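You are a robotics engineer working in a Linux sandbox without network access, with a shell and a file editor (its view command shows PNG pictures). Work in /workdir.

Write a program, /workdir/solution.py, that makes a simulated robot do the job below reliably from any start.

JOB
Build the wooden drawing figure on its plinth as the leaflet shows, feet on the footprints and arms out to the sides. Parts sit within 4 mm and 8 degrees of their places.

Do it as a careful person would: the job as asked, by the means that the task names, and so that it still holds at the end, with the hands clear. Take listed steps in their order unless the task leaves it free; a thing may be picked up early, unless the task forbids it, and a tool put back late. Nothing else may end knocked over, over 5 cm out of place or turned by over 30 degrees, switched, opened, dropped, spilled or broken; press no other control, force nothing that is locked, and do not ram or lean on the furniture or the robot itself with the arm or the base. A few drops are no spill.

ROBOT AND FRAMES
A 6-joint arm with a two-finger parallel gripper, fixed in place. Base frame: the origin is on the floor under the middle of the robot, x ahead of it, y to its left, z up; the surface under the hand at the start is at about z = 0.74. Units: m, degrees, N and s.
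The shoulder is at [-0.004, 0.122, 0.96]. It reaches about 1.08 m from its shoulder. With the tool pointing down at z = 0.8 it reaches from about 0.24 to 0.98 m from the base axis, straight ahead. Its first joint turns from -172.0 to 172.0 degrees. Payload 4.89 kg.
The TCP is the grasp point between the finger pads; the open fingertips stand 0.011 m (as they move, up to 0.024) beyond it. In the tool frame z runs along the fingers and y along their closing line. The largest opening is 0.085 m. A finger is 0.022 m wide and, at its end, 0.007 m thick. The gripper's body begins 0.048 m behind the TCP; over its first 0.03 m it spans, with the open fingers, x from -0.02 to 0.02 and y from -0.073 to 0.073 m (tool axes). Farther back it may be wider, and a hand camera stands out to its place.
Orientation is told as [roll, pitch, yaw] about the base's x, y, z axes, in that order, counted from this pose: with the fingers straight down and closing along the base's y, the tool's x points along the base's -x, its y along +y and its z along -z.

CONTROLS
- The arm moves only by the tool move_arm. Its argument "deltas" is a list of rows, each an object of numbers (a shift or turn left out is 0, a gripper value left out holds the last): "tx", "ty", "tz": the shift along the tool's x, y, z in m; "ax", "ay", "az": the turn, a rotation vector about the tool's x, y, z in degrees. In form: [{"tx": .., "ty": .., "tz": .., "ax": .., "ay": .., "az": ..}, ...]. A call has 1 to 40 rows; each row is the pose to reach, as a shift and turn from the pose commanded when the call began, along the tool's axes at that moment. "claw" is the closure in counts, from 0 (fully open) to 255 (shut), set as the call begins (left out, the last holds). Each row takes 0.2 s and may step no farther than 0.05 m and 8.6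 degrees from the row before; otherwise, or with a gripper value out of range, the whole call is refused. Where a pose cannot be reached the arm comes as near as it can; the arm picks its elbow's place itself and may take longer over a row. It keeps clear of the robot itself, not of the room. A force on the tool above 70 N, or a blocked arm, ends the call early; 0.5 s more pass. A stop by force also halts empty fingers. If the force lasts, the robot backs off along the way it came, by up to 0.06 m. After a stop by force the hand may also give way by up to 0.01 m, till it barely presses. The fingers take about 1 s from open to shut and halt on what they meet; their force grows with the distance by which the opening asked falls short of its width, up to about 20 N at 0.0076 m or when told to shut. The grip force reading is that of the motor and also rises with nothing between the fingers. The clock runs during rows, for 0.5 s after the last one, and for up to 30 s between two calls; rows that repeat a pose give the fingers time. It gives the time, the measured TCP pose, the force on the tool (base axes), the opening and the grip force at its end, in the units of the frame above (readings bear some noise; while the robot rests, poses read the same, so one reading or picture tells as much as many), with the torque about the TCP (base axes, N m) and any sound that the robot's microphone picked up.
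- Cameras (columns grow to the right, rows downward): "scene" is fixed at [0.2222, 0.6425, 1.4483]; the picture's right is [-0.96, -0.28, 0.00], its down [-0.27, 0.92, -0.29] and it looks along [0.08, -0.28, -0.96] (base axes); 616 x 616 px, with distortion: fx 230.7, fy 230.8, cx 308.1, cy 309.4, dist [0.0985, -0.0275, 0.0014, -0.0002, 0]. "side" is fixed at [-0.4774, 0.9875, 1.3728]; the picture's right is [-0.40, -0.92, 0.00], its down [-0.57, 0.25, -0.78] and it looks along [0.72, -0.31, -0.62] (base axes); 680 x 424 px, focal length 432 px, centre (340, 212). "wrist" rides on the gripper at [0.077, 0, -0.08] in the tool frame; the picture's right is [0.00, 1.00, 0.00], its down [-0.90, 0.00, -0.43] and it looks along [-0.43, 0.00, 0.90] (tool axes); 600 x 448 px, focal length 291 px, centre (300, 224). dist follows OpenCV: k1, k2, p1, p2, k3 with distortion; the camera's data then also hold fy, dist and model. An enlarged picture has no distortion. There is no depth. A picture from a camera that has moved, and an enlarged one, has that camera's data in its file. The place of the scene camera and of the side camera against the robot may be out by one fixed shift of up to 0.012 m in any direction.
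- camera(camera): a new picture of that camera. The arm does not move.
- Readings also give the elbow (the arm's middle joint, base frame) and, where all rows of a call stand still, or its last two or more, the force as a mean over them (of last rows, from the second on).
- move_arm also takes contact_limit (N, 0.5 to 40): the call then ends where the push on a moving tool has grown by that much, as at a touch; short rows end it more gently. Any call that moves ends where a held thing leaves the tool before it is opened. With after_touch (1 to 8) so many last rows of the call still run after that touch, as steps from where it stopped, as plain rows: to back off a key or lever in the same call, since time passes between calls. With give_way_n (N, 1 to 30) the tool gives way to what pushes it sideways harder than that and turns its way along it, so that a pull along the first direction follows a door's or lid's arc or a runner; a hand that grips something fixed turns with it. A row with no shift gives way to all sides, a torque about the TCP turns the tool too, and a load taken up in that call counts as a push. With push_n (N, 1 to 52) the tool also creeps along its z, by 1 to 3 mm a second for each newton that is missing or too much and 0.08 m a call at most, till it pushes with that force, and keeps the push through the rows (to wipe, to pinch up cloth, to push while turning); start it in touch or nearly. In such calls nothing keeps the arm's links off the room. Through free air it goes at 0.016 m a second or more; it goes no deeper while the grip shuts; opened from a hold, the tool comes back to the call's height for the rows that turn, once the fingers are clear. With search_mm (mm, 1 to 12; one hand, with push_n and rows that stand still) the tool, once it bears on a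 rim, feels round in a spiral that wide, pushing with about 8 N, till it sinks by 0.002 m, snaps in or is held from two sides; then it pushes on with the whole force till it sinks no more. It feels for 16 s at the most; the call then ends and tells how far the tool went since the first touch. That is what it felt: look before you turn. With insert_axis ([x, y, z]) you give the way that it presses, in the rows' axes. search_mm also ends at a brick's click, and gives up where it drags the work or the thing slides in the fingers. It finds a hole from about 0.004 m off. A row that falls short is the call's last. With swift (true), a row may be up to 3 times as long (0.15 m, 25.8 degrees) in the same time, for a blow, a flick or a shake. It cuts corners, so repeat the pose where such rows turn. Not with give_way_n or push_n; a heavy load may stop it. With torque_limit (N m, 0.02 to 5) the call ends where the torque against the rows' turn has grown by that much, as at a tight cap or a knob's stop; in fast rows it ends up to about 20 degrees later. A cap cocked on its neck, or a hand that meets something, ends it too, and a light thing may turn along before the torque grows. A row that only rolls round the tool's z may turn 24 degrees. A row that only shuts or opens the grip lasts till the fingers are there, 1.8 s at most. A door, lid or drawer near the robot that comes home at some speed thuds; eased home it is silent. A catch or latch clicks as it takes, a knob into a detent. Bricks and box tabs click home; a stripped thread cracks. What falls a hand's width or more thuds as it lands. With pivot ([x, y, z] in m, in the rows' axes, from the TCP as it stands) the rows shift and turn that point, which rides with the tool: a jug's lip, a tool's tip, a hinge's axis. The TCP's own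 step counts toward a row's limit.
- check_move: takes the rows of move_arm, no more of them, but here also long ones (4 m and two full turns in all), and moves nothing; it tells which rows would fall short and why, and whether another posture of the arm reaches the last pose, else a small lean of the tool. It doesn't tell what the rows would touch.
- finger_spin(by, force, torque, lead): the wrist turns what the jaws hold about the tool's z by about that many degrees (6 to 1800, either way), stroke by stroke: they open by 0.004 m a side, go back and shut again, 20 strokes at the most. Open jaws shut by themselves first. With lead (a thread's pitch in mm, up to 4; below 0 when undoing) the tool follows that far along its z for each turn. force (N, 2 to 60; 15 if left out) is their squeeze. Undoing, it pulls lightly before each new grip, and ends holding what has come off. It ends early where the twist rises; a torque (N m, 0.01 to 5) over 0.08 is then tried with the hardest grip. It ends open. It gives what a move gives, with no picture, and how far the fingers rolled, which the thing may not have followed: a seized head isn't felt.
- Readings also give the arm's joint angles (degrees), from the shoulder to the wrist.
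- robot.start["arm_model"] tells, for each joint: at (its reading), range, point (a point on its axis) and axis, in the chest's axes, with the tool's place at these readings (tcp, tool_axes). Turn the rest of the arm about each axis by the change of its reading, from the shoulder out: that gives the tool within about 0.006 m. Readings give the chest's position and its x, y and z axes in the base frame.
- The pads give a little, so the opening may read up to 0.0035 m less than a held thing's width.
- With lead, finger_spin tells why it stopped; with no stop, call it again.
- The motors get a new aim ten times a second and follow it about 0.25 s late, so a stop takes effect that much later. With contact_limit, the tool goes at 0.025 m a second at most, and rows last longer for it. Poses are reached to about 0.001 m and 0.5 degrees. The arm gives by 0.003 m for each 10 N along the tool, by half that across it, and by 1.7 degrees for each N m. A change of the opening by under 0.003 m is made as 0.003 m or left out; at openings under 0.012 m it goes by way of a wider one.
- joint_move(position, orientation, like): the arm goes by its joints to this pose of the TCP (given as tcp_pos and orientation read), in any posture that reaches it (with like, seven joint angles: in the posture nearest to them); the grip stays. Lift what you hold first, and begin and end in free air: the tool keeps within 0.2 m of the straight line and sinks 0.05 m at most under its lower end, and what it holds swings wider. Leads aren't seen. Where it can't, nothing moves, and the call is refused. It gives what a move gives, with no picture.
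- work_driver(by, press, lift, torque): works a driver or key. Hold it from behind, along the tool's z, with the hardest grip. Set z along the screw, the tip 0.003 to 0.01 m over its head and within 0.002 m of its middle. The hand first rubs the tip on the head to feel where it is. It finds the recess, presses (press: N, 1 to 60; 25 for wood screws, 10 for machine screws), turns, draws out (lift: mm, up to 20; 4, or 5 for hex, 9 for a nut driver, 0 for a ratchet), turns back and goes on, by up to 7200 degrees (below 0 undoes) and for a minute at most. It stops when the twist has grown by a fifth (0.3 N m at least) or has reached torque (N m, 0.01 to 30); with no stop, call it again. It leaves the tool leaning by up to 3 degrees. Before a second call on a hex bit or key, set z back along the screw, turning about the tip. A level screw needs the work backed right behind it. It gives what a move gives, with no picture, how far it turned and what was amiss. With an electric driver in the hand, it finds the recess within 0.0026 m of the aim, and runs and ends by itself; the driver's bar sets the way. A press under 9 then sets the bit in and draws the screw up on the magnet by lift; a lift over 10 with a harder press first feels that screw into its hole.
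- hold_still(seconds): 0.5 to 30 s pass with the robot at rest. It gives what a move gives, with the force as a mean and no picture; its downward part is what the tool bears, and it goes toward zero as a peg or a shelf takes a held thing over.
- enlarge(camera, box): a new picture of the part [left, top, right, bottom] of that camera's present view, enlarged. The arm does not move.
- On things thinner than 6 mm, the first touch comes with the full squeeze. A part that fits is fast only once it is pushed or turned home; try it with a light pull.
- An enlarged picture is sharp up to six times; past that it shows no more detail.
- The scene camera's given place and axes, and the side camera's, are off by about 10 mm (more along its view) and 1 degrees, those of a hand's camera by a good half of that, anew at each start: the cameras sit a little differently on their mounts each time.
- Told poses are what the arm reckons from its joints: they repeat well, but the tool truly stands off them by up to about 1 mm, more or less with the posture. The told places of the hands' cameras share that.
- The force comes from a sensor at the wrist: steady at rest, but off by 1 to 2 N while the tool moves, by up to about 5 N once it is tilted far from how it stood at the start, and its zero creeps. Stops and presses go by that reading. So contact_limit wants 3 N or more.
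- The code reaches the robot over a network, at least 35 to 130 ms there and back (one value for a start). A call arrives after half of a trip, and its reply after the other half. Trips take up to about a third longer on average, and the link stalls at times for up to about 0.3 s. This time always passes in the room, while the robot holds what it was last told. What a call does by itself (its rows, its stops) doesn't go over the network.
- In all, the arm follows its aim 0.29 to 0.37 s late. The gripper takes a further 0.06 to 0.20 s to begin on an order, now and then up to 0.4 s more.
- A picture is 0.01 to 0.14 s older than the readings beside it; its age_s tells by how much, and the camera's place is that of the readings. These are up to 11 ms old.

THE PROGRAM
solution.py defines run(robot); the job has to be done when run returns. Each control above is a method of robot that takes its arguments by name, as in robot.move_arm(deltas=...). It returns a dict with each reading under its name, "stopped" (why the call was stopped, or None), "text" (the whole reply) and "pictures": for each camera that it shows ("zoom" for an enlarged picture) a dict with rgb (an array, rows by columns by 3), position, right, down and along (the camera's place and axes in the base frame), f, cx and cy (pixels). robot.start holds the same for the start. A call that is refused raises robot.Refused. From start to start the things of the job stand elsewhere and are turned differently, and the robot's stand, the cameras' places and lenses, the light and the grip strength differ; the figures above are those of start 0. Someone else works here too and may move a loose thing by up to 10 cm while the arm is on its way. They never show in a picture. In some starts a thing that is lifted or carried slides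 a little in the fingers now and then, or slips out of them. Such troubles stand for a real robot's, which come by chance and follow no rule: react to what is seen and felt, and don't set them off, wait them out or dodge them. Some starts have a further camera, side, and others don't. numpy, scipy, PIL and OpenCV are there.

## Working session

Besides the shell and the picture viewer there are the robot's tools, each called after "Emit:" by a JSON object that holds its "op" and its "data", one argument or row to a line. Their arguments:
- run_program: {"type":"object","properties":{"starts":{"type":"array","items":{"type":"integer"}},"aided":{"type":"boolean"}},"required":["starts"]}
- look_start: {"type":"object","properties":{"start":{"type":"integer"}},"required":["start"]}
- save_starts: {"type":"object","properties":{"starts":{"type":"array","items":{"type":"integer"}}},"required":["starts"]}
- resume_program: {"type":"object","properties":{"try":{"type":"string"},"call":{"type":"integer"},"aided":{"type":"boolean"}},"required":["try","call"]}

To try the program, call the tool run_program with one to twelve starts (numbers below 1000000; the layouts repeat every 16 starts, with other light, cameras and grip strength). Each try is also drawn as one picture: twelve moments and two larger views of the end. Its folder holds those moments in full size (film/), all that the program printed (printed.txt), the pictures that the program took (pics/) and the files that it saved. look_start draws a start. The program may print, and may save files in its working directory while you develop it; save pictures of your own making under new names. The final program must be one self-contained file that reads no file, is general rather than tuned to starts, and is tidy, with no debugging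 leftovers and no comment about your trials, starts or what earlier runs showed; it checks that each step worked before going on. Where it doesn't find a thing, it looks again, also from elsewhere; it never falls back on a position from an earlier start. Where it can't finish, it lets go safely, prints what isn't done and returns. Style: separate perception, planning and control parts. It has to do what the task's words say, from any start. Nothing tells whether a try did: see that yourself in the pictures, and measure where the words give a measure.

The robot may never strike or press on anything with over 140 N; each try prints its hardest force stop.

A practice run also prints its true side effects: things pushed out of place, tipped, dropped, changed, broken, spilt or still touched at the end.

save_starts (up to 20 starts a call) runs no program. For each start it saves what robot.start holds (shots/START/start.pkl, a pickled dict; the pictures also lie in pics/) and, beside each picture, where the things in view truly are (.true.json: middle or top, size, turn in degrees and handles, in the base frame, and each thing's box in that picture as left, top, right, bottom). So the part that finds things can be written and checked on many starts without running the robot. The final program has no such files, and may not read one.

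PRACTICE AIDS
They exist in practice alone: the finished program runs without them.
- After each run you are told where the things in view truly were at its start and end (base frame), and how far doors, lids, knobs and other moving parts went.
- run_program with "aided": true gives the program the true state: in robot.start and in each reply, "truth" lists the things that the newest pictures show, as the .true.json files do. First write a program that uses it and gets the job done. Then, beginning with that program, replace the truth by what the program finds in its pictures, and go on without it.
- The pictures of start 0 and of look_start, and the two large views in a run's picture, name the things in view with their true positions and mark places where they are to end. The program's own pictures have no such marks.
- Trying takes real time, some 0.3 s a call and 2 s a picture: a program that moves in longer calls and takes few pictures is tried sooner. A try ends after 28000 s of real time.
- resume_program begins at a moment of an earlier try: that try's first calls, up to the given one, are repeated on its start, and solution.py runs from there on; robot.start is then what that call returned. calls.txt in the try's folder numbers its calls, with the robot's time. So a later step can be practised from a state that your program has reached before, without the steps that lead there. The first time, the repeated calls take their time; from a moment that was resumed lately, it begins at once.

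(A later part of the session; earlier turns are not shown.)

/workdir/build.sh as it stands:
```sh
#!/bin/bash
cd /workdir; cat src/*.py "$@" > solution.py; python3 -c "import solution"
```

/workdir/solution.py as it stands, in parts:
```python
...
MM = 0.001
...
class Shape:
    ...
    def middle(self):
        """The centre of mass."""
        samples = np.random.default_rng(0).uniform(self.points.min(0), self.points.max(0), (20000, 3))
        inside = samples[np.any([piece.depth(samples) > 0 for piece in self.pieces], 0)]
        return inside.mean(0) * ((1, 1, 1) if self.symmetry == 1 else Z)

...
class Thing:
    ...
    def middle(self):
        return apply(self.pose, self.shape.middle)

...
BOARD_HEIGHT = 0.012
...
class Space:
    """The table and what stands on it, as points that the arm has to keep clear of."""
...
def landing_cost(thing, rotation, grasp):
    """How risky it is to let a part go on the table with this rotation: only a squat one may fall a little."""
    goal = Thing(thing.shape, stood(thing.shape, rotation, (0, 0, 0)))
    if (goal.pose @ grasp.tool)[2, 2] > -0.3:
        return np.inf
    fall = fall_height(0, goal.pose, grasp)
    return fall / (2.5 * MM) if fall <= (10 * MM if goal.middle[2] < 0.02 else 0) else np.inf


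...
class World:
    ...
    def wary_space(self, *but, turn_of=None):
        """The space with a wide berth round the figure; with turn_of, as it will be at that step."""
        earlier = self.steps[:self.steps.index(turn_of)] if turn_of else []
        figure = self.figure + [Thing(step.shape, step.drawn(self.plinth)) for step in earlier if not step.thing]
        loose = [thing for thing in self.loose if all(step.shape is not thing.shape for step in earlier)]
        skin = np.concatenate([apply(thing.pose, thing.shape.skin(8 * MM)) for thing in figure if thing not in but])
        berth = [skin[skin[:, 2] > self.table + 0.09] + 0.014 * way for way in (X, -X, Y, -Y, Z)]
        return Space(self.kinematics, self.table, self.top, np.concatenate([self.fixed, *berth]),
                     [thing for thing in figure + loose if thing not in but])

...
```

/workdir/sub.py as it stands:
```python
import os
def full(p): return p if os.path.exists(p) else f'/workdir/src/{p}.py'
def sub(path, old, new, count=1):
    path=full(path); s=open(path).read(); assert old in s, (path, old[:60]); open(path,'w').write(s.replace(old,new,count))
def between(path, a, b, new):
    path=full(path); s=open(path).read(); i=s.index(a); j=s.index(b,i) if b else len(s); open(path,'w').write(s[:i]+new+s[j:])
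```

```bash
cd /workdir && cat src/a_geometry.py src/b_shapes.py
```

```text
"""Builds the wooden drawing figure on its plinth, in the order of the leaflet."""
import copy
import functools
import itertools
from collections import Counter
from dataclasses import dataclass, field, replace

import cv2
import numpy as np
from scipy import ndimage
from scipy.optimize import linear_sum_assignment
from scipy.spatial import ConvexHull, cKDTree
from scipy.spatial.transform import Rotation

# ======================================================================================
# Geometry. Lengths are metres, poses are 4 x 4 matrices.
# ======================================================================================

MM = 0.001
DEG = np.pi / 180
X, Y, Z = np.eye(3)
TOOL_DOWN = np.diag([-1.0, 1.0, -1.0])


def unit(v):
    return np.asarray(v, float) / (np.linalg.norm(v) + 1e-12)


def turn(rotvec):
    return cv2.Rodrigues(np.asarray(rotvec, float))[0]


def turn_vector(rotation):
    return Rotation.from_matrix(rotation).as_rotvec()


def pose_of(position=(0, 0, 0), rotation=np.eye(3)):
    pose = np.eye(4)
    pose[:3, :3], pose[:3, 3] = rotation, position
    return pose


def inverse(pose):
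    return pose_of(-pose[:3, :3].T @ pose[:3, 3], pose[:3, :3].T)


def apply(pose, points):
    return np.asarray(points) @ pose[:3, :3].T + pose[:3, 3]


def shifted(pose, offset):
    return pose_of(pose[:3, 3] + offset, pose[:3, :3])


def yaw_of(pose):
    return np.arctan2(pose[1, 0], pose[0, 0])


def wrap(angle):
    return (angle + np.pi) % (2 * np.pi) - np.pi


def heading(angle):
    return np.array([np.cos(angle), np.sin(angle), 0.0])


def angle_between(a, b):
    return np.arccos(np.clip(unit(a) @ unit(b), -1, 1))


def swing(a, b):
    """The smallest rotation that takes direction a to direction b."""
    axis = np.cross(a, b)
    if np.linalg.norm(axis) < 1e-9:
        axis = np.cross(a, X if abs(a[0]) < 0.9 else Y)
    return turn(unit(axis) * angle_between(a, b))


def gap(a, b):
    """Distance and angle between two poses."""
    return np.linalg.norm(a[:3, 3] - b[:3, 3]), np.linalg.norm(turn_vector(a[:3, :3].T @ b[:3, :3]))


def inset(points, area):
    """How far level points lie inside the convex hull of the area's points."""
    walls = ConvexHull(area).equations
    return -np.max(points @ walls[:, :2].T + walls[:, 2], -1)


class Trouble(Exception):
    """A step that did not work."""


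class NoWay(Trouble):
    """A move that could not be made, with nothing touched."""


# ======================================================================================
# The kit. Each shape is a union of convex pieces, given in mm. Its origin is the middle
# of its underside at the socket, z is up, and +y points to the figure's back.
# ======================================================================================

def loft(sections, x=0.0, y=0.0, sides=40):
    """Points of stacked ellipses (z, half width[, half depth])."""
    a = np.arange(sides) * 2 * np.pi / sides
    return np.concatenate([np.c_[x + s[1] * np.cos(a), y + s[-1] * np.sin(a), np.full(sides, s[0])]
                           for s in sections])


def ball(centre, radius, bottom, top, x=0.0):
    a = np.linspace(*np.arcsin(np.clip((np.array([bottom, top]) - centre) / radius, -1, 1)), 8)
    return loft(list(zip(centre + radius * np.sin(a), radius * np.cos(a))), x)


def peg(z, x=0.0, y=0.0):
    return loft([(z, 2.95), (z + 8.9, 2.95), (z + 10.1, 1.8)], x, y, 20)


def slab(width, length, corner, heights, x=0.0, y=0.0):
    a = np.linspace(0, np.pi / 2, 6)
    return np.array([(x + sx * (width / 2 - corner + corner * np.cos(t)),
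                      y + sy * (length / 2 - corner + corner * np.sin(t)), z)
                     for sx in (-1, 1) for sy in (-1, 1) for t in a for z in heights])


class Piece:
    """A convex solid, with the look that it has against its surroundings."""

    def __init__(self, points, look="wood"):
        hull = ConvexHull(np.asarray(points, float) * MM)
        self.points = hull.points[hull.vertices]
        self.faces = hull.points[hull.simplices]
        self.planes = np.unique(hull.equations.round(5), axis=0)
        self.look = look

    def depth(self, points):
        """How far points lie inside; negative outside."""
        return -(points @ self.planes[:, :3].T + self.planes[:, 3]).max(1)

    def hides(self, eye, points, margin):
        """Whether the piece, grown by the margin, stands between the eye and each point."""
        near = self.planes[:, :3] @ eye + self.planes[:, 3] - margin
        far = points @ self.planes[:, :3].T + self.planes[:, 3] - margin
        share = near / (near - far + 1e-12)
        enter = np.where(near > 0, np.where(far < 0, share, 2.0), 0.0).max(1)
        leave = np.where((near <= 0) & (far > 0), share, 1.0).min(1)
        return enter < leave


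class Shape:
    def __init__(self, name, pieces, symmetry=1, pegs=()):
        self.name = name
        self.pieces = [piece if isinstance(piece, Piece) else Piece(piece) for piece in pieces]
        self.points = np.concatenate([piece.points for piece in self.pieces])
        self.symmetry = symmetry  # equal looks per turn about z; 0 for a round part
        self.pegs = np.array(pegs, float).reshape(-1, 3) * MM

    @functools.lru_cache(maxsize=None)
    def skin(self, spacing):
        """Points all over the surface."""
        faces = np.concatenate([piece.faces for piece in self.pieces])
        count = int(np.linalg.norm(faces - np.roll(faces, 1, 1), axis=2).max() / spacing) + 2
        shares = np.array([(i, j, count - i - j) for i in range(count + 1) for j in range(count + 1 - i)]) / count
        points = (shares @ faces).reshape(-1, 3)
        cells = np.round(points / spacing).astype(np.int64) @ (1, 1 << 12, 1 << 24)
        return points[np.unique(cells, return_index=True)[1]]

    def middle(self):
        """The centre of mass."""
        samples = np.random.default_rng(0).uniform(self.points.min(0), self.points.max(0), (20000, 3))
        inside = samples[np.any([piece.depth(samples) > 0 for piece in self.pieces], 0)]
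        return inside.mean(0) * ((1, 1, 1) if self.symmetry == 1 else Z)

    @property
    def squat(self):
        return self.middle[2] < 20 * MM

    def rests(self):
        """The poses in which the shape can rest on a level floor at the origin, the upright one first."""
        faces = ConvexHull(self.points).equations
        downs, heights = faces[:, :3], -faces[:, 3] - faces[:, :3] @ self.middle
        chosen = [-Z]
        for index in np.argsort(heights):
            down = downs[index]
            lowest = heights[index] <= np.max((self.points - self.middle) @ down_cone(down, 14 * DEG).T, 0).min() + 2e-5
            known = any(angle_between(pose[:3, :3] @ down, other) < 25 * DEG
                        for pose in alike(self, np.eye(4)) for other in chosen)
            if lowest and not known:
                chosen.append(down)
        return [stood(self, swing(down, -Z), (0, 0, 0)) for down in chosen]


def down_cone(down, angle):
    return np.array([swing(Z, down) @ unit(Z + angle * heading(k * 45 * DEG)) for k in range(8)])


def stood(shape, rotation, spot):
    """The pose with this rotation that has the shape's middle over the spot and its lowest point level with it."""
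    return pose_of(spot - np.r_[rotation[:2] @ shape.middle, np.min(shape.points @ rotation[2])], rotation)


def alike(shape, pose):
    """The poses in which a shape looks the same."""
    count = shape.symmetry or 24
    return [pose @ pose_of(rotation=turn(Z * 2 * np.pi * k / count)) for k in range(count)]


FOOT = Shape("foot", [
    [(side * (w - bevel), y + end * bevel, z)
     for w, y, end in ((6.3, 11.0, -1), (8.5, 5.5, 0), (10.45, -20.3, 0), (6.5, -31.1, 1))
     for side in (-1, 1) for z, bevel in ((0, 0.35), (0.35, 0), (13.25, 0), (13.6, 0.35))],
    ball(18.0, 7.45, 13.4, 23.2), peg(23.2)], pegs=[(0, 0, 23.2)])
SHIN = Shape("shin", [
    loft([(0, 6.55), (36.1, 9.15), (50.1, 7.85)]), ball(54.3, 8.4, 50, 60.2), peg(60.2)],
    symmetry=0, pegs=[(0, 0, 60.0)])
THIGH = Shape("thigh", [
    loft([(0, 8.15), (20.7, 10.35), (42.2, 12.0), (56.0, 10.15)]), ball(60.6, 10.4, 55.9, 68.0), peg(68.0)],
    symmetry=0, pegs=[(0, 0, 67.9)])
PELVIS = Shape("pelvis", [
    loft([(0, 26.15, 15.6), (12.5, 27.0, 16.3), (23.5, 24.1, 14.55), (30.9, 16.95, 10.15)]),
    ball(35.7, 11.4, 30.8, 43.8), peg(43.8)], symmetry=2, pegs=[(0, 0, 43.2)])
CHEST = Shape("chest", [
    loft([(0, 14.9, 10.1), (13.6, 18.55, 12.75), (31.0, 23.5, 16.0), (46.4, 24.45, 16.6), (55.9, 19.9, 13.4)]),
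    ball(62.5, 7.35, 55.8, 67.6), peg(67.6), slab(87.4, 15.7, 4.8, (30.8, 37.3)), peg(37.3, -36), peg(37.3, 36)],
    symmetry=2, pegs=[(0, 0, 66.7), (-36, 0, 37.2), (36, 0, 37.2)])
HEAD = Shape("head", [
    loft([(0, 5.6), (4.2, 9.3), (12, 12.65), (21.8, 14.65), (31.6, 13.3), (38.8, 9.0), (40, 3.0)])], symmetry=0)
UPPER_ARM = Shape("upper arm", [
    loft([(0, 6.6), (2, 8.2), (4.5, 9.2), (7.5, 9.88), (10, 9.8), (12.5, 9.2), (15, 7.65), (17, 5.15), (18.35, 1.4)]),
    loft([(6, 5.9), (18.6, 8.15), (32.6, 7.85), (45, 6.3)])[:, ::-1] + (0, 0, 8.85),
    loft([(0, 5.8), (2, 6.95), (4.8, 8.05), (7.8, 8.48), (10.8, 8.1), (13.6, 7.0), (15.55, 5.9)], 51), peg(15.6, 51)],
    pegs=[(51, 0, 15.6)])
FOREARM = Shape("forearm", [
    loft([(0, 6.75), (13.1, 7.9), (46.2, 5.3)]),
    loft([(46.1, 4.7, 2.5), (52.7, 7.75, 4.4), (60.5, 7.95, 4.45), (68.5, 5.05, 2.8), (70.3, 2.1, 1.3)])], symmetry=2)
PLINTH = Shape("plinth", [
    Piece(loft([(0, 60.0), (0.5, 61.3), (1.8, 61.8), (17.5, 61.8), (19.3, 61.1), (20, 59.3)], sides=72), "dark"),
    Piece(slab(22.2, 47.3, 7.3, (20.5, 20.7), -15, -3.4), "light"),
    Piece(slab(22.2, 47.3, 7.3, (20.5, 20.7), 15, -3.4), "light"),
    peg(20.7, -15, 8.15), peg(20.7, 15, 8.15)], pegs=[(-15, 8.15, 20), (15, 8.15, 20)])


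@dataclass(eq=False)
class Thing:
    shape: Shape
    pose: np.ndarray

    @property
    def points(self):
        return apply(self.pose, self.shape.points)

    @property
    def middle(self):
        return apply(self.pose, self.shape.middle)

    @property
    def upright(self):
        return self.pose[2, 2] > np.cos(12 * DEG)

    def turn_from(self, pose):
        """The angle by which the thing is turned from a pose, not counting turns that leave it looking the same."""
        if not self.shape.symmetry:
            return angle_between(self.pose[:3, 2], pose[:3, 2])
        return min(gap(self.pose, other)[1] for other in alike(self.shape, pose))


@dataclass(eq=False)
class Step:
    """A place in the figure: a part that goes down onto pegs (step, number of its peg)."""
    name: str
    shape: Shape
    pegs: list = field(default_factory=list)
    yaw: float = 0.0
    thing: Thing = None

    @property
    def parents(self):
        return [parent for parent, _ in self.pegs]

    def drawn(self, plinth):
        """The part's pose as the leaflet draws it."""
        if not self.pegs:
            return plinth
        seats = [apply(parent.drawn(plinth), parent.shape.pegs[number]) for parent, number in self.pegs]
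        return pose_of(np.mean(seats, 0), turn(Z * (yaw_of(plinth) + self.yaw)))

    @property
    def socket(self):
        """Where the part's origin belongs, on the pegs as they stand now."""
        return np.mean([apply(parent.thing.pose, parent.shape.pegs[number]) for parent, number in self.pegs], 0)

    @property
    def peg_axis(self):
        return np.mean([parent.thing.pose[:3, 2] for parent in self.parents], 0)

    @property
    def overshoot(self):
        """How far past its seat the part is taken: an upper arm that is let go early hangs askew on its peg."""
        return 1.2 * MM if self.shape is UPPER_ARM else 0.0

    @property
    def play(self):
        """About how far the part may lean on its peg (radians): the arms' weight tips the parts from the chest up."""
        return {PLINTH: 0.001, FOOT: 0.003, SHIN: 0.008, THIGH: 0.01, PELVIS: 0.01, HEAD: 0.02}.get(self.shape, 0.07)

    def yaw_error(self, plinth):
        count = self.shape.symmetry
        return count and wrap((yaw_of(self.thing.pose) - yaw_of(plinth) - self.yaw) * count) / count

    def straight(self, plinth):
        """Whether the part stands on its peg as it should and points the right way. An upper arm hangs a little."""
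        most_lean, most_turn = {UPPER_ARM: (7.7, 2.5), CHEST: (4.5, 4)}.get(self.shape, (4.5, 6.5))
        return (angle_between(self.thing.pose[:3, 2], self.peg_axis) < most_lean * DEG
                and abs(self.yaw_error(plinth)) < most_turn * DEG)

    def seat(self, plinth):
        """The part's pose on the pegs as they stand now."""
        if len(self.pegs) == 1:
            return self.seat_at(yaw_of(plinth) + self.yaw)
        first, second = (apply(parent.thing.pose, parent.shape.pegs[number]) for parent, number in self.pegs)
        return self.seat_at(np.arctan2(*(second - first)[1::-1]))

    def seat_at(self, yaw):
        return pose_of(self.socket, swing(Z, self.peg_axis) @ turn(Z * yaw))


def leaflet_steps():
    sides = ("right", "left")
    plinth = Step("plinth", PLINTH)
    feet = [Step(f"{side} foot", FOOT, [(plinth, k)]) for k, side in enumerate(sides)]
    shins = [Step(f"{side} shin", SHIN, [(foot, 0)]) for foot, side in zip(feet, sides)]
    thighs = [Step(f"{side} thigh", THIGH, [(shin, 0)]) for shin, side in zip(shins, sides)]
    pelvis = Step("pelvis", PELVIS, [(thigh, 0) for thigh in thighs])
    chest = Step("chest", CHEST, [(pelvis, 0)])
    head = Step("head", HEAD, [(chest, 0)])
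    arms = [Step(f"{side} upper arm", UPPER_ARM, [(chest, k + 1)], np.pi * (1 - k)) for k, side in enumerate(sides)]
    forearms = [Step(f"{side} forearm", FOREARM, [(arm, 0)]) for arm, side in zip(arms, sides)]
    return [plinth, *feet, *shins, *thighs, pelvis, chest, head, *arms, *forearms]


# The hand, as boxes in the tool frame: (half width, inner y, outer y, back z, front z), mirrored in y.

CAMERA_ON_TOOL = pose_of((0.077, 0, -0.08), Rotation.from_matrix(
    np.array([[0, 1, 0], [-0.9033, 0, -0.429], [-0.429, 0, 0.9033]]).T).as_matrix())
WIDEST = 0.085


def fingertips(opening):
    """How far the fingertips stand beyond the TCP."""
    return 0.023 - 0.012 * (max(opening - 0.015, 0) / 0.07) ** 2


def finger_boxes(opening):
    side, tip = opening / 2, fingertips(opening)
    return np.array([(0.011, side, side + 0.007, tip - 0.038, tip),
                     (0.0135, side + 0.005, side + 0.014, tip - 0.045, tip - 0.014),
                     (0.016, side + 0.003, side + 0.024, -0.048, tip - 0.034),
                     (0.02, side + 0.003, min(side + 0.045, 0.068), -0.048, tip - 0.048),
                     (0.02, -0.001, min(side + 0.055, 0.073), -0.08, -0.048),
                     (0.02, -0.001, min(side + 0.04, 0.07), -0.1, -0.08),
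                     (0.032, -0.001, 0.04, -0.11, -0.078)])


@functools.lru_cache(maxsize=None)
def hand_shape(opening):
    return Shape("hand", [[(x, side * y, z) for x in (-half, half) for y in (inner, outer) for z in (back, front)]
                          for half, inner, outer, back, front in finger_boxes(opening) / MM for side in (-1, 1)])


def hand_bottom(tool, opening):
    return np.min(hand_shape(round(opening, 3)).points @ tool[2, :3]) + tool[2, 3]
```

```bash
cd /workdir && cp -r src old/v28 && python3 - <<'E'
from sub import *
sub('f_grasps','''    return fall / (2.5 * MM) if fall <= (10 * MM if goal.middle[2] < 0.02 else 0) else np.inf''','''    return fall / (2.5 * MM) * (1 + fall / (10 * MM)) if fall <= (10 * MM if goal.middle[2] < 0.02 else 0) else np.inf''')
sub('f_plan','''        """The space with a wide berth round the figure; with turn_of, as it will be at that step."""''','''        """The space with a wide berth round the figure and the board; with turn_of, as it will be at that step."""''')
sub('f_plan','''        return Space(self.kinematics, self.table, self.top, np.concatenate([self.fixed, *berth]),
''','''        board = self.fixed[self.fixed[:, 2] < self.table + BOARD_HEIGHT + MM]
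        for thing in but:
            board = board[np.linalg.norm((board - thing.middle)[:, :2], axis=1) > 0.04]
        return Space(self.kinematics, self.table, self.top, np.concatenate([self.fixed, board + Z * 0.01, *berth]),
''')
E
grep -n "BOARD_HEIGHT =" src/*.py; ./build.sh && awk 'length>120' solution.py; cat L.py; cat e8.py | head -60
```

```text
src/d_survey.py:5:BOARD_HEIGHT = 0.012
import sys, types, pickle, time, glob
src = ''.join(open(f).read() for f in sorted(glob.glob('/workdir/src/*.py')))
exec(compile(src, 'sol', 'exec'), globals())
np.set_printoptions(precision=2, suppress=True, linewidth=170)
SH = {s.name: s for s in (FOOT, SHIN, THIGH, PELVIS, CHEST, HEAD, UPPER_ARM, FOREARM, PLINTH)}
class Log:
    def __init__(s, r):
        s.L, s.start, s.misc = pickle.load(open(glob.glob(f'/workdir/runs/{r}/log.pkl')[0], 'rb'))
        s.kin = Kinematics(s.start)
    def view(s, i, mount=None):
        tag, pic, tool, m, white, opening, load, things = s.L[i]
        pic = dict(pic, rgb=cv2.imdecode(pic['jpg'], 1))
        sc = [Thing(hand_shape(round(opening, 3)), tool)] + ([Thing(SH[load[0]], tool @ load[1])] if load else [])
        v = View(pic, tool, m if mount is None else mount, sc); v.white = tuple(white); v.index = i
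        return v
    def load(s, i): l = s.L[i][6]; return l and Thing(SH[l[0]], l[1])
    def things(s, i): return [Thing(SH[n], p) for n, p in s.L[i][7]]
    def tags(s): return [(i, l[0]) for i, l in enumerate(s.L)]
def overlay(v,things,others=(),gamma=1,label=''):
    im=(255*(v.rgb[:,:,::-1]/255.)**gamma).astype(np.uint8).copy()
    for t in things:
        sc=v.pixel_size(t.pose[:3,3])
        pts,nr,lk=outline(v,t,list(things)+list(others),max(4,.0007/sc))
        if not len(pts): continue
        off,w=find_edges(v,v.project(pts),nr,lk,max(3,.0008/sc))
        met=np.max(w*(np.abs(off)*sc<max(.0003,sc)),1)
        for u,m in zip(v.project(pts),met):
            cv2.circle(im,tuple(np.round(u).astype(int).tolist()),1,(0,255,0) if m>.2 else (0,200,255) if m>.08 else (0,0,255),-1)
    if label: cv2.putText(im,str(label),(5,25),0,.7,(255,0,255),2)
    return im
def sheet(ims,cols,path='v/a.png',scale=1):
    ims=[cv2.resize(i,ims[0].shape[1::-1]) for i in ims]
    while len(ims)%cols: ims.append(ims[0]*0)
    im=np.vstack([np.hstack(ims[i:i+cols]) for i in range(0,len(ims),cols)])
    cv2.imwrite(path,cv2.resize(im,None,fx=scale,fy=scale,interpolation=cv2.INTER_AREA))
def ps(P): return f'{P[:3,3]*1000} rv {turn_vector(P[:3,:3])/DEG}'
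def world_at(g,i):
    w=World(g.kin); w.table=g.misc['table']; w.fixed=g.misc['fixed']; w.spots=g.misc['spots']; w.margins=g.misc.get('margins')
    T=g.things(i); P=T[0].pose
    w.top=g.misc.get('top',apply(P,[(-.58,-.33,0),(.525,-.33,0),(.525,.3,0),(-.58,.3,0)])[:,:2])
    for st in w.steps:
        for t in T:
            if t.shape is st.shape and np.linalg.norm(t.pose[:3,3]-st.drawn(P)[:3,3])<.012 and not st.thing: st.thing=t; T.remove(t); break
    w.loose=T
    return w
def why(space,tool,grasp):
    k=space.kinematics; out=[]
    for p in (tool, backed_off(tool), shifted(tool, Z*LIFT), backed_off(tool, STAND_OFF/2)):
        j=k.solve(p)
        out.append('far' if j is None else 'lim'+str(np.nonzero((j<=k.limits[:,0])|(j>=k.limits[:,1]))[0]) if not k.reaches(p) else '%.1f'%(1000*space.clearance(p,grasp.opening)))
    return out
from L import *
part=int(sys.argv[1])
for f in sorted(glob.glob('runs/0[23]*/log.pkl'))[part::2]:
    r=f.split('/')[1]
    if r[:3] in('024','020','025'): continue
    g=Log(r)
    for i,l in enumerate(g.L[:-2]):
        if l[0].endswith('/aim') and not g.L[i-1][0].endswith('/aim'):
            w=world_at(g,i)
            if not w.open_steps: continue
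            step=w.open_steps[0]
            if not all(p.thing for p in step.parents): continue
            views=[g.view(j) for j in (i,i+1) if g.L[j][0].endswith('/aim')]
            steps=[o for o in w.steps if any(o in w.linked(p) for p in step.parents)]
            others=[t for t in w.things() if all(t is not s.thing for s in steps)]
            out=[]
            for search in (False,True):
                B=dict(zip(steps,Fitter(views,figure_bodies(steps),others).run(search)))
                peg=np.mean([apply(B[p].pose,p.shape.pegs[n]+(0,0,.009)) for p,n in step.pegs],0)
                out.append((peg,sum((b.support+b.presence-1)*b.length for b in B.values())*1000,min(B[p].support for p in step.parents),min(B[p].presence for p in step.parents),min(B[p].length for p in step.parents)*1000))
            d=(out[0][0]-out[1][0])*1000
            print(r,i,step.name.replace(' ','_'),'%.2f %.2f'%(np.linalg.norm(d[:2]),d[2]),' '.join('%.0f %.2f %.2f %.0f'%o[1:] for o in out),flush=True)
```

```bash
cd /workdir && cat src/c_vision.py; sed -n 1,150p src/d_survey.py
```

```text
# ======================================================================================
# Perception, part 1: pictures, and shapes fitted to their outlines
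# ======================================================================================

MOUNT_SPREAD = (0.007, 0.007, 0.014, 0.012, 0.012, 0.012)


class View:
    """A wrist picture. mount is the camera's true seat against its told one; screens are the hand and its load."""

    def __init__(self, picture, tool, mount, screens=()):
        self.rgb = picture.get("rgb")
        self.tool, self.mount, self.screens = tool, mount, list(screens)
        self.focal = picture["f"]
        self.centre = np.array([picture["cx"], picture["cy"]]) - 0.5
        self.size = np.array(self.rgb.shape[1::-1])
        self.white = (0.0, 0.0, 0.0)

    @property
    def pose(self):
        return self.tool @ CAMERA_ON_TOOL @ self.mount

    def from_tool(self):
        """The same picture with the tool at the origin, past the bare hand."""
        view = copy.copy(self)
        view.tool, view.screens = np.eye(4), [Thing(self.screens[0].shape, np.eye(4))]
        return view

    def local(self, points):
        pose = self.pose
        return (np.asarray(points) - pose[:3, 3]) @ pose[:3, :3]

    def project(self, points):
        local = self.local(points)
        return local[..., :2] / np.maximum(local[..., 2:], 0.01) * self.focal + self.centre

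    def contains(self, pixels, margin=0):
        return np.all((pixels >= margin) & (pixels <= self.size - 1 - margin), axis=-1)

    def pixel_size(self, point):
        return max(self.local(point)[2], 0.02) / self.focal

    def rays(self, pixels):
        flat = (np.asarray(pixels, float) - self.centre) / self.focal
        return np.concatenate([flat, np.ones_like(flat[..., :1])], -1) @ self.pose[:3, :3].T

    def tones(self, blur):
        """Lightness, yellowness and redness as logarithms, so that shade changes only the first."""
        return self.blurred_tones(max(round(2 * blur) / 2, 0.7), self.white)

    @functools.lru_cache(maxsize=30)
    def blurred_tones(self, blur, white):
        smooth = cv2.GaussianBlur(self.rgb.astype(np.float32), (0, 0), blur)
        red, green, blue = np.moveaxis(np.log(smooth + 8) - np.float32(white), 2, 0)
        return np.dstack([(red + green + blue) / 3, green - blue, red - green])

    @property
    def grain(self):
        """The usual contrast between neighbouring points, as it would be at the lightness of white."""
        return self.raw_grain / np.exp(np.mean(self.white))

    def raw_grain(self):
        tones = cv2.blur(self.blurred_tones(0.7, (0.0, 0.0, 0.0)), (1, 4))[::5]
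        return np.median(contrast(tones[:, 2:], tones[:, :-2]) * np.exp(tones[:, 2:, 0]))

    def sample(self, image, pixels):
        return cv2.remap(image, pixels.astype(np.float32), None, cv2.INTER_LINEAR, borderMode=cv2.BORDER_REPLICATE)

    def silhouette(self, things):
        """The pixels that the things cover. The plinth's disc is left out, since parts may lie on it."""
        mask = np.zeros(self.rgb.shape[:2], np.uint8)
        for thing in things:
            for piece in (piece for piece in thing.shape.pieces if piece.look == "wood"):
                corners = np.round(self.project(apply(thing.pose, piece.points)) * 8).astype(np.int32)
                cv2.fillConvexPoly(mask, cv2.convexHull(corners), 1, shift=3)
        return mask


def woodness(tones):
    """From 0 to 1: how much a tone looks like the figure's pale wood, which is more yellow than red."""
    yellow, red = tones[..., 1], tones[..., 2]
    margins = [(yellow - 0.07) / 0.12, (yellow - red + 0.06) / 0.08, (0.72 - yellow) / 0.1]
    return np.clip(np.minimum.reduce(margins), 0, 1)


def contrast(inner, outer):
    change = inner - outer
    return np.sqrt(change[..., 0] ** 2 + 6 * change[..., 1] ** 2 + 3 * change[..., 2] ** 2)


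def edge_strength(inner, outer, look, grain):
    """From 0 to 1: how much a change of tone looks like the outline of a piece, and not like the picture's grain."""
    if look == "wood":
        noise = 2 * grain * np.exp(-0.5 * (inner + outer)[..., 0])
        size = np.sqrt(np.maximum(contrast(inner, outer) ** 2 - noise ** 2, 0))
    else:
        size = np.maximum((inner - outer)[..., 0] * (1 if look == "light" else -1), 0)
    return size / (size + 0.12)


def plausibility(inner, look):
    return 0.1 + 0.9 * woodness(inner) if look == "wood" else 1.0


def rim(view, corners, spacing):
    """Evenly spaced points on a convex piece's outline, with their outward normals in the picture."""
    pixels = view.project(corners)
    order = cv2.convexHull(pixels.astype(np.float32), returnPoints=False).ravel()
    corners, pixels = corners[order], pixels[order]
    sides = np.roll(pixels, -1, 0) - pixels
    lengths = np.linalg.norm(sides, axis=1) + 1e-9
    normals = sides[:, ::-1] * (1, -1) / lengths[:, None]
    normals *= np.sign(np.sum(normals * (pixels - pixels.mean(0))))
    ends = np.r_[0, np.cumsum(lengths)]
    along = np.arange(0.5 * spacing, ends[-1], max(spacing, ends[-1] / 1500))
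    side = np.searchsorted(ends, along) - 1
    share = ((along - ends[side]) / lengths[side])[:, None]
    return (1 - share) * corners[side] + share * np.roll(corners, -1, 0)[side], normals[side]


def unhidden(view, points, thing, margin, but=None):
    """Which points the thing leaves in sight."""
    free = np.ones(len(points), bool)
    pixels, back = view.project(points), inverse(thing.pose)
    eye, slack = apply(back, view.pose[:3, 3]), max(margin, 0) * view.focal / 0.04
    for piece in thing.shape.pieces:
        corners = view.project(apply(thing.pose, piece.points))
        near = free & np.all((pixels > corners.min(0) - slack) & (pixels < corners.max(0) + slack), 1)
        if piece is not but and near.any():
            free[near] = ~piece.hides(eye, apply(back, points[near]), margin)
    return free


def outline(view, thing, others, spacing):
    """The thing's visible outline: points, picture normals and the looks of their pieces."""
    found = []
    for piece in thing.shape.pieces:
        points, normals = rim(view, apply(thing.pose, piece.points), spacing)
        keep = view.contains(view.project(points), 5)
        keep[keep] = unhidden(view, points[keep], thing, -0.1 * MM, piece)
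        found.append((points[keep], normals[keep], np.full(keep.sum(), piece.look, object)))
    points, normals, looks = (np.concatenate(column) for column in zip(*found))
    keep = np.ones(len(points), bool)
    for other, margin in [(o, 1.2 * MM) for o in view.screens] + [(o, -0.1 * MM) for o in others]:
        if other is not thing and keep.any():
            keep[keep] = unhidden(view, points[keep], other, margin)
    return points[keep], normals[keep], looks[keep]


def find_edges(view, pixels, normals, looks, reach):
    """Edges along each normal within reach (pixels): their offsets and their weights."""
    stride = max(1.0, reach / 10)
    steps = np.arange(-int(reach / stride) - 5, int(reach / stride) + 3) * stride
    lines = pixels[:, None] + normals[:, None] * steps[:, None]
    across = normals[:, None, ::-1] * (-1.5, 1.5) * stride
    tones = sum(view.sample(view.tones(0.6 * stride), lines + k * across) for k in (-1, 0, 1)) / 3
    strength, likely = np.zeros((2, len(pixels), len(steps) - 4))
    for look in set(looks):
        these = tones[looks == look]
        strength[looks == look] = edge_strength(these[:, 2:-2], these[:, 4:], look, view.grain)
        likely[looks == look] = plausibility(these[:, :-4], look)
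    before, here, after = strength[:, :-2], strength[:, 1:-1], strength[:, 2:]
    shift = np.clip(0.5 * (after - before) / (2 * here - before - after + 1e-9), -0.5, 0.5)
    weights = np.where((here > before) & (here >= after), np.maximum(here - 0.15, 0) / 0.85, 0)
    return steps[4:-2] + shift * stride, weights * likely[:, 1:-1]


def motion_rows(points, direction, frame):
    """How a small shift and turn of the frame moves each point along its direction."""
    axes = frame[:3, :3]
    return np.c_[direction @ axes, np.cross(points - frame[:3, 3], direction) @ axes]


def picture_slopes(view, points, normals):
    """The directions in which a point's motion shows along a picture normal, in metres at the point."""
    local = view.local(points)
    return np.c_[normals, -np.sum(normals * local[:, :2], 1) / local[:, 2]] @ view.pose[:3, :3].T


class Body:
    """A thing whose pose is sought. It may shift and turn in its frame by about spread, and rides on its parent."""

    def __init__(self, thing, spread, frame=None, parent=None):
        self.start, self.parent = thing.pose, parent
        self.thing = Thing(thing.shape, thing.pose)
        self.frame = pose_of(thing.pose[:3, 3]) if frame is None else frame
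        self.spread = np.maximum(np.asarray(spread, float), 1e-6)
        self.state = np.zeros(6)
        self.length = 0.0  # of its outline, as far as that is in sight
        self.support = self.presence = 0.0  # the shares of that outline that meet an edge closely, and roughly

    @property
    def seen(self):
        return self.presence > 0.72

    @property
    def carried(self):
        return np.eye(4) if self.parent is None else self.parent.motion

    @property
    def motion(self):
        return self.carried @ self.frame @ pose_of(self.state[:3], turn(self.state[3:])) @ inverse(self.frame)

    @property
    def pose(self):
        return self.motion @ self.start

    @property
    def frame_now(self):
        return self.carried @ self.frame @ pose_of(self.state[:3])


class Fitter:
    """Fits bodies to pictures: a random search for the rough pose, then least squares on the edges."""

    def __init__(self, views, bodies, others=()):
        self.views, self.bodies = views, bodies
        self.things = [body.thing for body in bodies] + list(others)
        self.random = np.random.default_rng(0)

    def outlines(self, body, spacing):
        for each in self.bodies:
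            each.thing.pose = each.pose
        for view in self.views:
            scale = view.pixel_size(body.thing.pose[:3, 3])
            points, normals, looks = outline(view, body.thing, self.things, max(2.0, spacing / scale))
            if len(points):
                yield view, scale, points, normals, looks, max(2.0 * scale, spacing)

    def sweep(self, body, share, grain):
        """Tries many poses round the present one and keeps the one whose outline meets most edges."""
        tries = np.r_[[np.zeros(6)], self.random.normal(size=(500, 6)) * body.spread * share]
        score = -0.5 * np.sum(((body.state + tries) / body.spread) ** 2, 1)
        stiff = [each for each in self.bodies if each.parent is body and each.spread[3] < body.spread[3] / 2]
        for view, scale, points, normals, looks, _ in (found for each in [body, *stiff]
                                                       for found in self.outlines(each, 2.5 * MM)):
            flows = [motion_rows(points, picture_slopes(view, points, np.tile(axis, (len(points), 1))),
                                 body.frame_now) * (view.focal / view.local(points)[:, 2:]) for axis in np.eye(2)]
            pixels = view.project(points) + np.stack([tries @ flow.T for flow in flows], -1)
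            span = max(1.0, grain / scale)
            inner, outer = (view.sample(view.tones(0.6 * span), pixels + k * span * normals) for k in (-1, 1))
            for look in set(looks):
                these = looks == look
                score += 3 * np.sum(edge_strength(inner[:, these], outer[:, these], look, view.grain)
                                    * plausibility(inner[:, these], look), 1)
        body.state = body.state + tries[score.argmax()]

    def measure(self, reach, with_mount):
        """For all outline points: motion rows, edge offsets (m), edge weights, owner, length and pixel size."""
        found = []
        for index, body in enumerate(self.bodies):
            for view, scale, points, normals, looks, spacing in self.outlines(body, 0.7 * MM):
                offsets, weights = find_edges(view, view.project(points), normals, looks, max(3, reach / scale))
                best = np.argsort(-weights, 1)[:, :4]
                slopes = picture_slopes(view, points, normals)
                rows = np.zeros((len(points), len(self.bodies) + 1, 6))
                link = body
                while link is not None:
                    rows[:, self.bodies.index(link)] = motion_rows(points, slopes, link.frame_now)
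                    link = link.parent
                rows[:, -1] = -motion_rows(points, slopes, view.pose) * with_mount
                sizes = view.local(points)[:, 2] / view.focal
                found.append((rows.reshape(len(points), -1), np.take_along_axis(offsets, best, 1) * sizes[:, None],
                              np.take_along_axis(weights, best, 1), np.full(len(points), index),
                              np.full(len(points), spacing), sizes))
        return [np.concatenate(column) for column in zip(*found)]

    def refine(self, reach, mount_state=None):
        """One round of least squares, in which each outline point draws toward the edges near it."""
        found = self.measure(reach, mount_state is not None)
        if not found:
            return np.zeros(6)
        rows, offsets, weights, owner, lengths, sizes = found
        state = np.concatenate([body.state for body in self.bodies] + [np.zeros(6) if mount_state is None
                                                                        else mount_state])
        prior = 1 / np.concatenate([body.spread for body in self.bodies] + [MOUNT_SPREAD]) ** 2
        finest = np.maximum(0.15 * MM, 0.6 * sizes)
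        step = np.zeros(len(state))
        for width in np.geomspace(0.5 * reach, 0.2 * reach, 8):
            width = np.maximum(width, finest)
            pull = weights * np.exp(-0.5 * ((offsets - (rows @ step)[:, None]) / width[:, None]) ** 2)
            total = pull.sum(1)
            aim = np.sum(pull * offsets, 1) / (total + 1e-9)
            trust = total / (total + 0.15) * lengths / (6 * MM) / np.maximum(0.5 * width, 1.5 * finest) ** 2
            normal = rows.T @ (trust[:, None] * rows) + np.diag(prior)
            step = np.linalg.solve(normal, rows.T @ (trust * aim) - prior * state)
        misses = np.abs(offsets - (rows @ step)[:, None]) / np.maximum(0.3 * MM, sizes)[:, None]
        closely, roughly = (np.clip(np.max(weights * (misses < most), 1) / 0.25, 0, 1) * lengths for most in (1, 2.5))
        for index, body in enumerate(self.bodies):
            body.state = body.state + step[6 * index:6 * index + 6]
            body.length = lengths[owner == index].sum()
            body.support = closely[owner == index].sum() / (body.length + 1e-6)
            body.presence = roughly[owner == index].sum() / (body.length + 1e-6)
        return step[-6:]

    def run(self, search=True):
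        for body in self.bodies if search else ():
            lever = np.linalg.norm(apply(body.start, body.thing.shape.points) - body.frame[:3, 3], axis=1).max()
            size = max(body.spread[:3].max(), 0.6 * lever * body.spread[3:].max())
            share = 1.0
            while share * size > 0.9 * MM:
                self.sweep(body, share, np.clip(0.4 * share * size, 0.6 * MM, 2.5 * MM))
                share *= 0.5
        for reach in (2.0, 1.2, 0.8):
            self.refine(reach * MM)
        return self.bodies


def fit(views, thing, spread, frame=None, others=()):
    return Fitter(views, [Body(thing, spread, frame)], [other for other in others if other is not thing]).run()[0]


def calibrate(views, plinth):
    """Finds the wrist camera's true seat and the plinth's pose from several views of the plinth."""
    body = Body(plinth, [0.02, 0.02, 0.01, 0, 0, 0.3])
    fitter, state = Fitter(views, [body]), np.zeros(6)
    for reach in (14, 12, 9, 6, 4, 2, 1.2, 0.8):
        for view in views:
            view.mount = pose_of(state[:3], turn(state[3:]))
        state = state + fitter.refine(reach * MM, state)
    return pose_of(state[:3], turn(state[3:])), body


# ======================================================================================
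# Perception, part 2: what is on the table
# ======================================================================================

BOARD_HEIGHT = 0.012
LEAFLET_SIZE = (0.43, 0.34)


def level_grid(centre, half, cell, height):
    """Points of a level square: rows run along y, columns along x."""
    steps = np.arange(-round(half / cell), round(half / cell) + 1) * cell
    x, y = np.meshgrid(centre[0] + steps, centre[1] + steps)
    return np.dstack([x, y, np.full_like(x, height)])


def in_sight(view, points, behind=()):
    """Which points of a grid the picture shows, past the hand and the given things."""
    hidden = cv2.dilate(view.silhouette(view.screens), np.ones((15, 15), np.uint8))
    hidden |= cv2.dilate(view.silhouette(behind), np.ones((7, 7), np.uint8))
    pixels = view.project(points)
    return view.contains(pixels, 2) & (view.local(points)[..., 2] > 0.03) & (view.sample(hidden, pixels) == 0)


def plinth_places(view, table):
    """Where the picture shows a dark disc with a light middle, the likeliest first."""
    cell = 4 * MM
    grid = level_grid(view.pose[:3, 3], 0.9, cell, table + 0.015)
    light, seen = view.sample(view.tones(1)[..., 0], view.project(grid)), in_sight(view, grid)
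    middle, score = cv2.GaussianBlur(light, (0, 0), 0.012 / cell), 0.0
    for angle in np.arange(0, 360, 15) * DEG:
        top, beside = (tuple(np.round(heading(angle)[:2] * radius / cell).astype(int)) for radius in (0.047, 0.076))
        on_top, both_seen = np.roll(light, top, (0, 1)), np.roll(seen, top, (0, 1)) & np.roll(seen, beside, (0, 1))
        score += both_seen * np.clip(np.minimum(np.roll(light, beside, (0, 1)), middle) - on_top, -0.3, 0.3) / 7.2
    score = cv2.GaussianBlur(score, (0, 0), 1.5)
    peaks = (score == ndimage.maximum_filter(score, 15)) & (score > 0.5)
    return [(*grid[peaks][k][:2], table) for k in np.argsort(-score[peaks])[:3]]


def fit_plinth(views, place, count=8):
    """The plinth near a place, whichever way it is turned."""
    bodies = [fit(views, Thing(PLINTH, pose_of(place, turn(Z * yaw))), [0.005, 0.005, 0.008, 0, 0, 0.15])
              for yaw in np.arange(2 * count) * np.pi / count]
    return max(bodies, key=lambda body: body.support)


def table_white(views, plinth):
    """The logarithm of the table's colour where it is lit, from the ground round the plinth."""
    grid = level_grid(plinth[:3, 3], 0.16, 8 * MM, plinth[2, 3])
    colours = np.concatenate([view.sample(view.rgb, view.project(grid))[in_sight(view, grid)] for view in views])
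    tones = np.log(colours + 8.0)
    return tuple(np.median(tones[tones[:, 2] > np.median(tones[:, 2])], 0))


def wood_map(view, known):
    """How wooden each pixel is and whether it counts. Wide wooden areas are furniture; known things are left out."""
    wood = woodness(view.tones(0.7)).astype(np.float32)
    wide = cv2.morphologyEx((wood > 0.4).astype(np.uint8), cv2.MORPH_OPEN, np.ones((45, 45), np.uint8))
    wood[cv2.dilate(wide, np.ones((25, 25), np.uint8)) > 0] = 0
    hidden = cv2.dilate(view.silhouette(view.screens), np.ones((15, 15), np.uint8))
    hidden |= cv2.dilate(view.silhouette(known), np.ones((5, 5), np.uint8))
    return np.dstack([wood, np.ones_like(wood)]) * (1 - hidden[..., None].astype(np.float32))


def look_up(view, image, points):
    """The image's values where the points show, and zeros where they don't."""
    pixels = np.where(view.local(points)[..., 2:] > 0.03, view.project(points), -9.0)
    return cv2.remap(image, pixels.astype(np.float32), None, cv2.INTER_LINEAR, borderMode=cv2.BORDER_CONSTANT)


class Finder:
    """Finds loose parts in pictures taken from several sides, as rough guesses for each."""
    CELL = 2 * MM
    FLOORS = (0, BOARD_HEIGHT, PLINTH.pegs[0, 2])
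    LEVELS = (0.007, 0.014, 0.021, 0.028)

    def __init__(self, views, table, known, shapes):
        self.views, self.table, self.shapes = views, table, shapes
        self.maps = [wood_map(view, known) for view in views]

    def bulk(self, centre, half):
        """A level grid, and for each of its points how well the pictures agree that wood stands there."""
        grid, bulk = level_grid(centre, half, 4 * MM, self.table), 0.0
        for level in self.LEVELS:
            seen = sum(look_up(view, image, grid + Z * level) for view, image in zip(self.views, self.maps))
            wood, count = np.moveaxis(seen, -1, 0)
            bulk += np.clip((wood - 1.1) / np.maximum(count - 0.9, 0.5) * 2 - 1, 0, 1) * (count > 1.5)
        return grid, bulk

    def guesses(self):
        for shape in self.shapes:
            for index, rest in enumerate(shape.rests):
                turns = 18 if index else 18 // shape.symmetry if shape.symmetry else 1
                for k in range(turns):
                    yield shape, pose_of(rotation=turn(Z * k * 20 * DEG)) @ rest

    def matches(self, seed):
        """For each way that a part may stand near the seed, the wooden area that it explains, the largest first."""
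        level, size, play, shift = 0.015, 61, 18, 10
        grid = level_grid(seed, (size + play) * self.CELL, self.CELL, self.table + level)
        shifts = level_grid((0, 0), shift * self.CELL, self.CELL, 0)
        sights, found = [], []
        for view, image in zip(self.views, self.maps):
            wood, count = np.moveaxis(look_up(view, image, grid), -1, 0)
            eye = view.pose[:3, 3] - grid[size + play, size + play]
            if count[size:-size, size:-size].mean() > 0.3 and np.hypot(*eye[:2]) < 1.5 * eye[2]:
                sights.append((eye, wood - 0.45 * count))
        for shape, pose in self.guesses() if len(sights) > 1 else ():
            scores = np.zeros((len(self.FLOORS), *shifts.shape[:2]))
            pieces = [apply(pose, piece.points) - Z * level for piece in shape.pieces]
            for eye, evidence in sights:
                flat = [(eye + (points - eye) * eye[2] / (eye[2] - points[:, 2:]))[:, :2] for points in pieces]
                area = covered(evidence, [points / self.CELL for points in flat], play)
                for floor, score in zip(self.FLOORS, scores):
                    parallax = np.clip(eye[:2] / eye[2] * floor / self.CELL, shift - play, play - shift)
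                    x, y = np.round(play - shift - parallax).astype(int)
                    score += area[y:y + len(score), x:x + len(score)]
            floor, y, x = np.unravel_index(scores.argmax(), scores.shape)
            found.append((scores.max() / len(sights) * self.CELL ** 2,
                          Thing(shape, shifted(pose, seed + shifts[y, x] + Z * self.FLOORS[floor]))))
        return sorted(found, key=lambda match: -match[0])

    def run(self, centre, half):
        """For each wooden thing in the square, a short list of what it may be."""
        grid, bulk = self.bulk(centre, half)
        bulk = cv2.GaussianBlur(bulk, (0, 0), 2.5)
        peaks = (bulk == ndimage.maximum_filter(bulk, 7)) & (bulk > 0.15)
        for seed in grid[peaks][np.argsort(-bulk[peaks])][:40]:
            matches = self.matches(seed) if self.bulk(seed, 0.016)[1].sum() > 5 else []
            if matches and matches[0][0] > 90 * MM ** 2:
                yield distinct([thing for area, thing in matches if area > 0.6 * matches[0][0]])
                for view, image in zip(self.views, self.maps):
                    image[cv2.dilate(view.silhouette([matches[0][1]]), np.ones((5, 5), np.uint8)) > 0] = 0


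def distinct(things):
    """The first few of each shape that differ in pose, upright ones always among them."""
    kept = []
    for thing in things:
        rivals = [other for other in kept if other.shape is thing.shape and other.upright == thing.upright]
        differs = all(thing.turn_from(other.pose) > 35 * DEG for other in rivals)
        if differs and len(rivals) < (2 if thing.upright else 4):
            kept.append(thing)
    return kept


def covered(evidence, outlines, play):
    """The sum of the evidence under convex outlines, drawn round its middle, for each shift up to the play."""
    middle = len(evidence) // 2
    corners = np.clip(np.concatenate(outlines), play - middle + 1, middle - play - 1)
    low, high = np.floor(corners.min(0)).astype(int), np.ceil(corners.max(0)).astype(int) + 1
```

```bash
cd /workdir && ./build.sh dev.py
```

```text
(no output)
```

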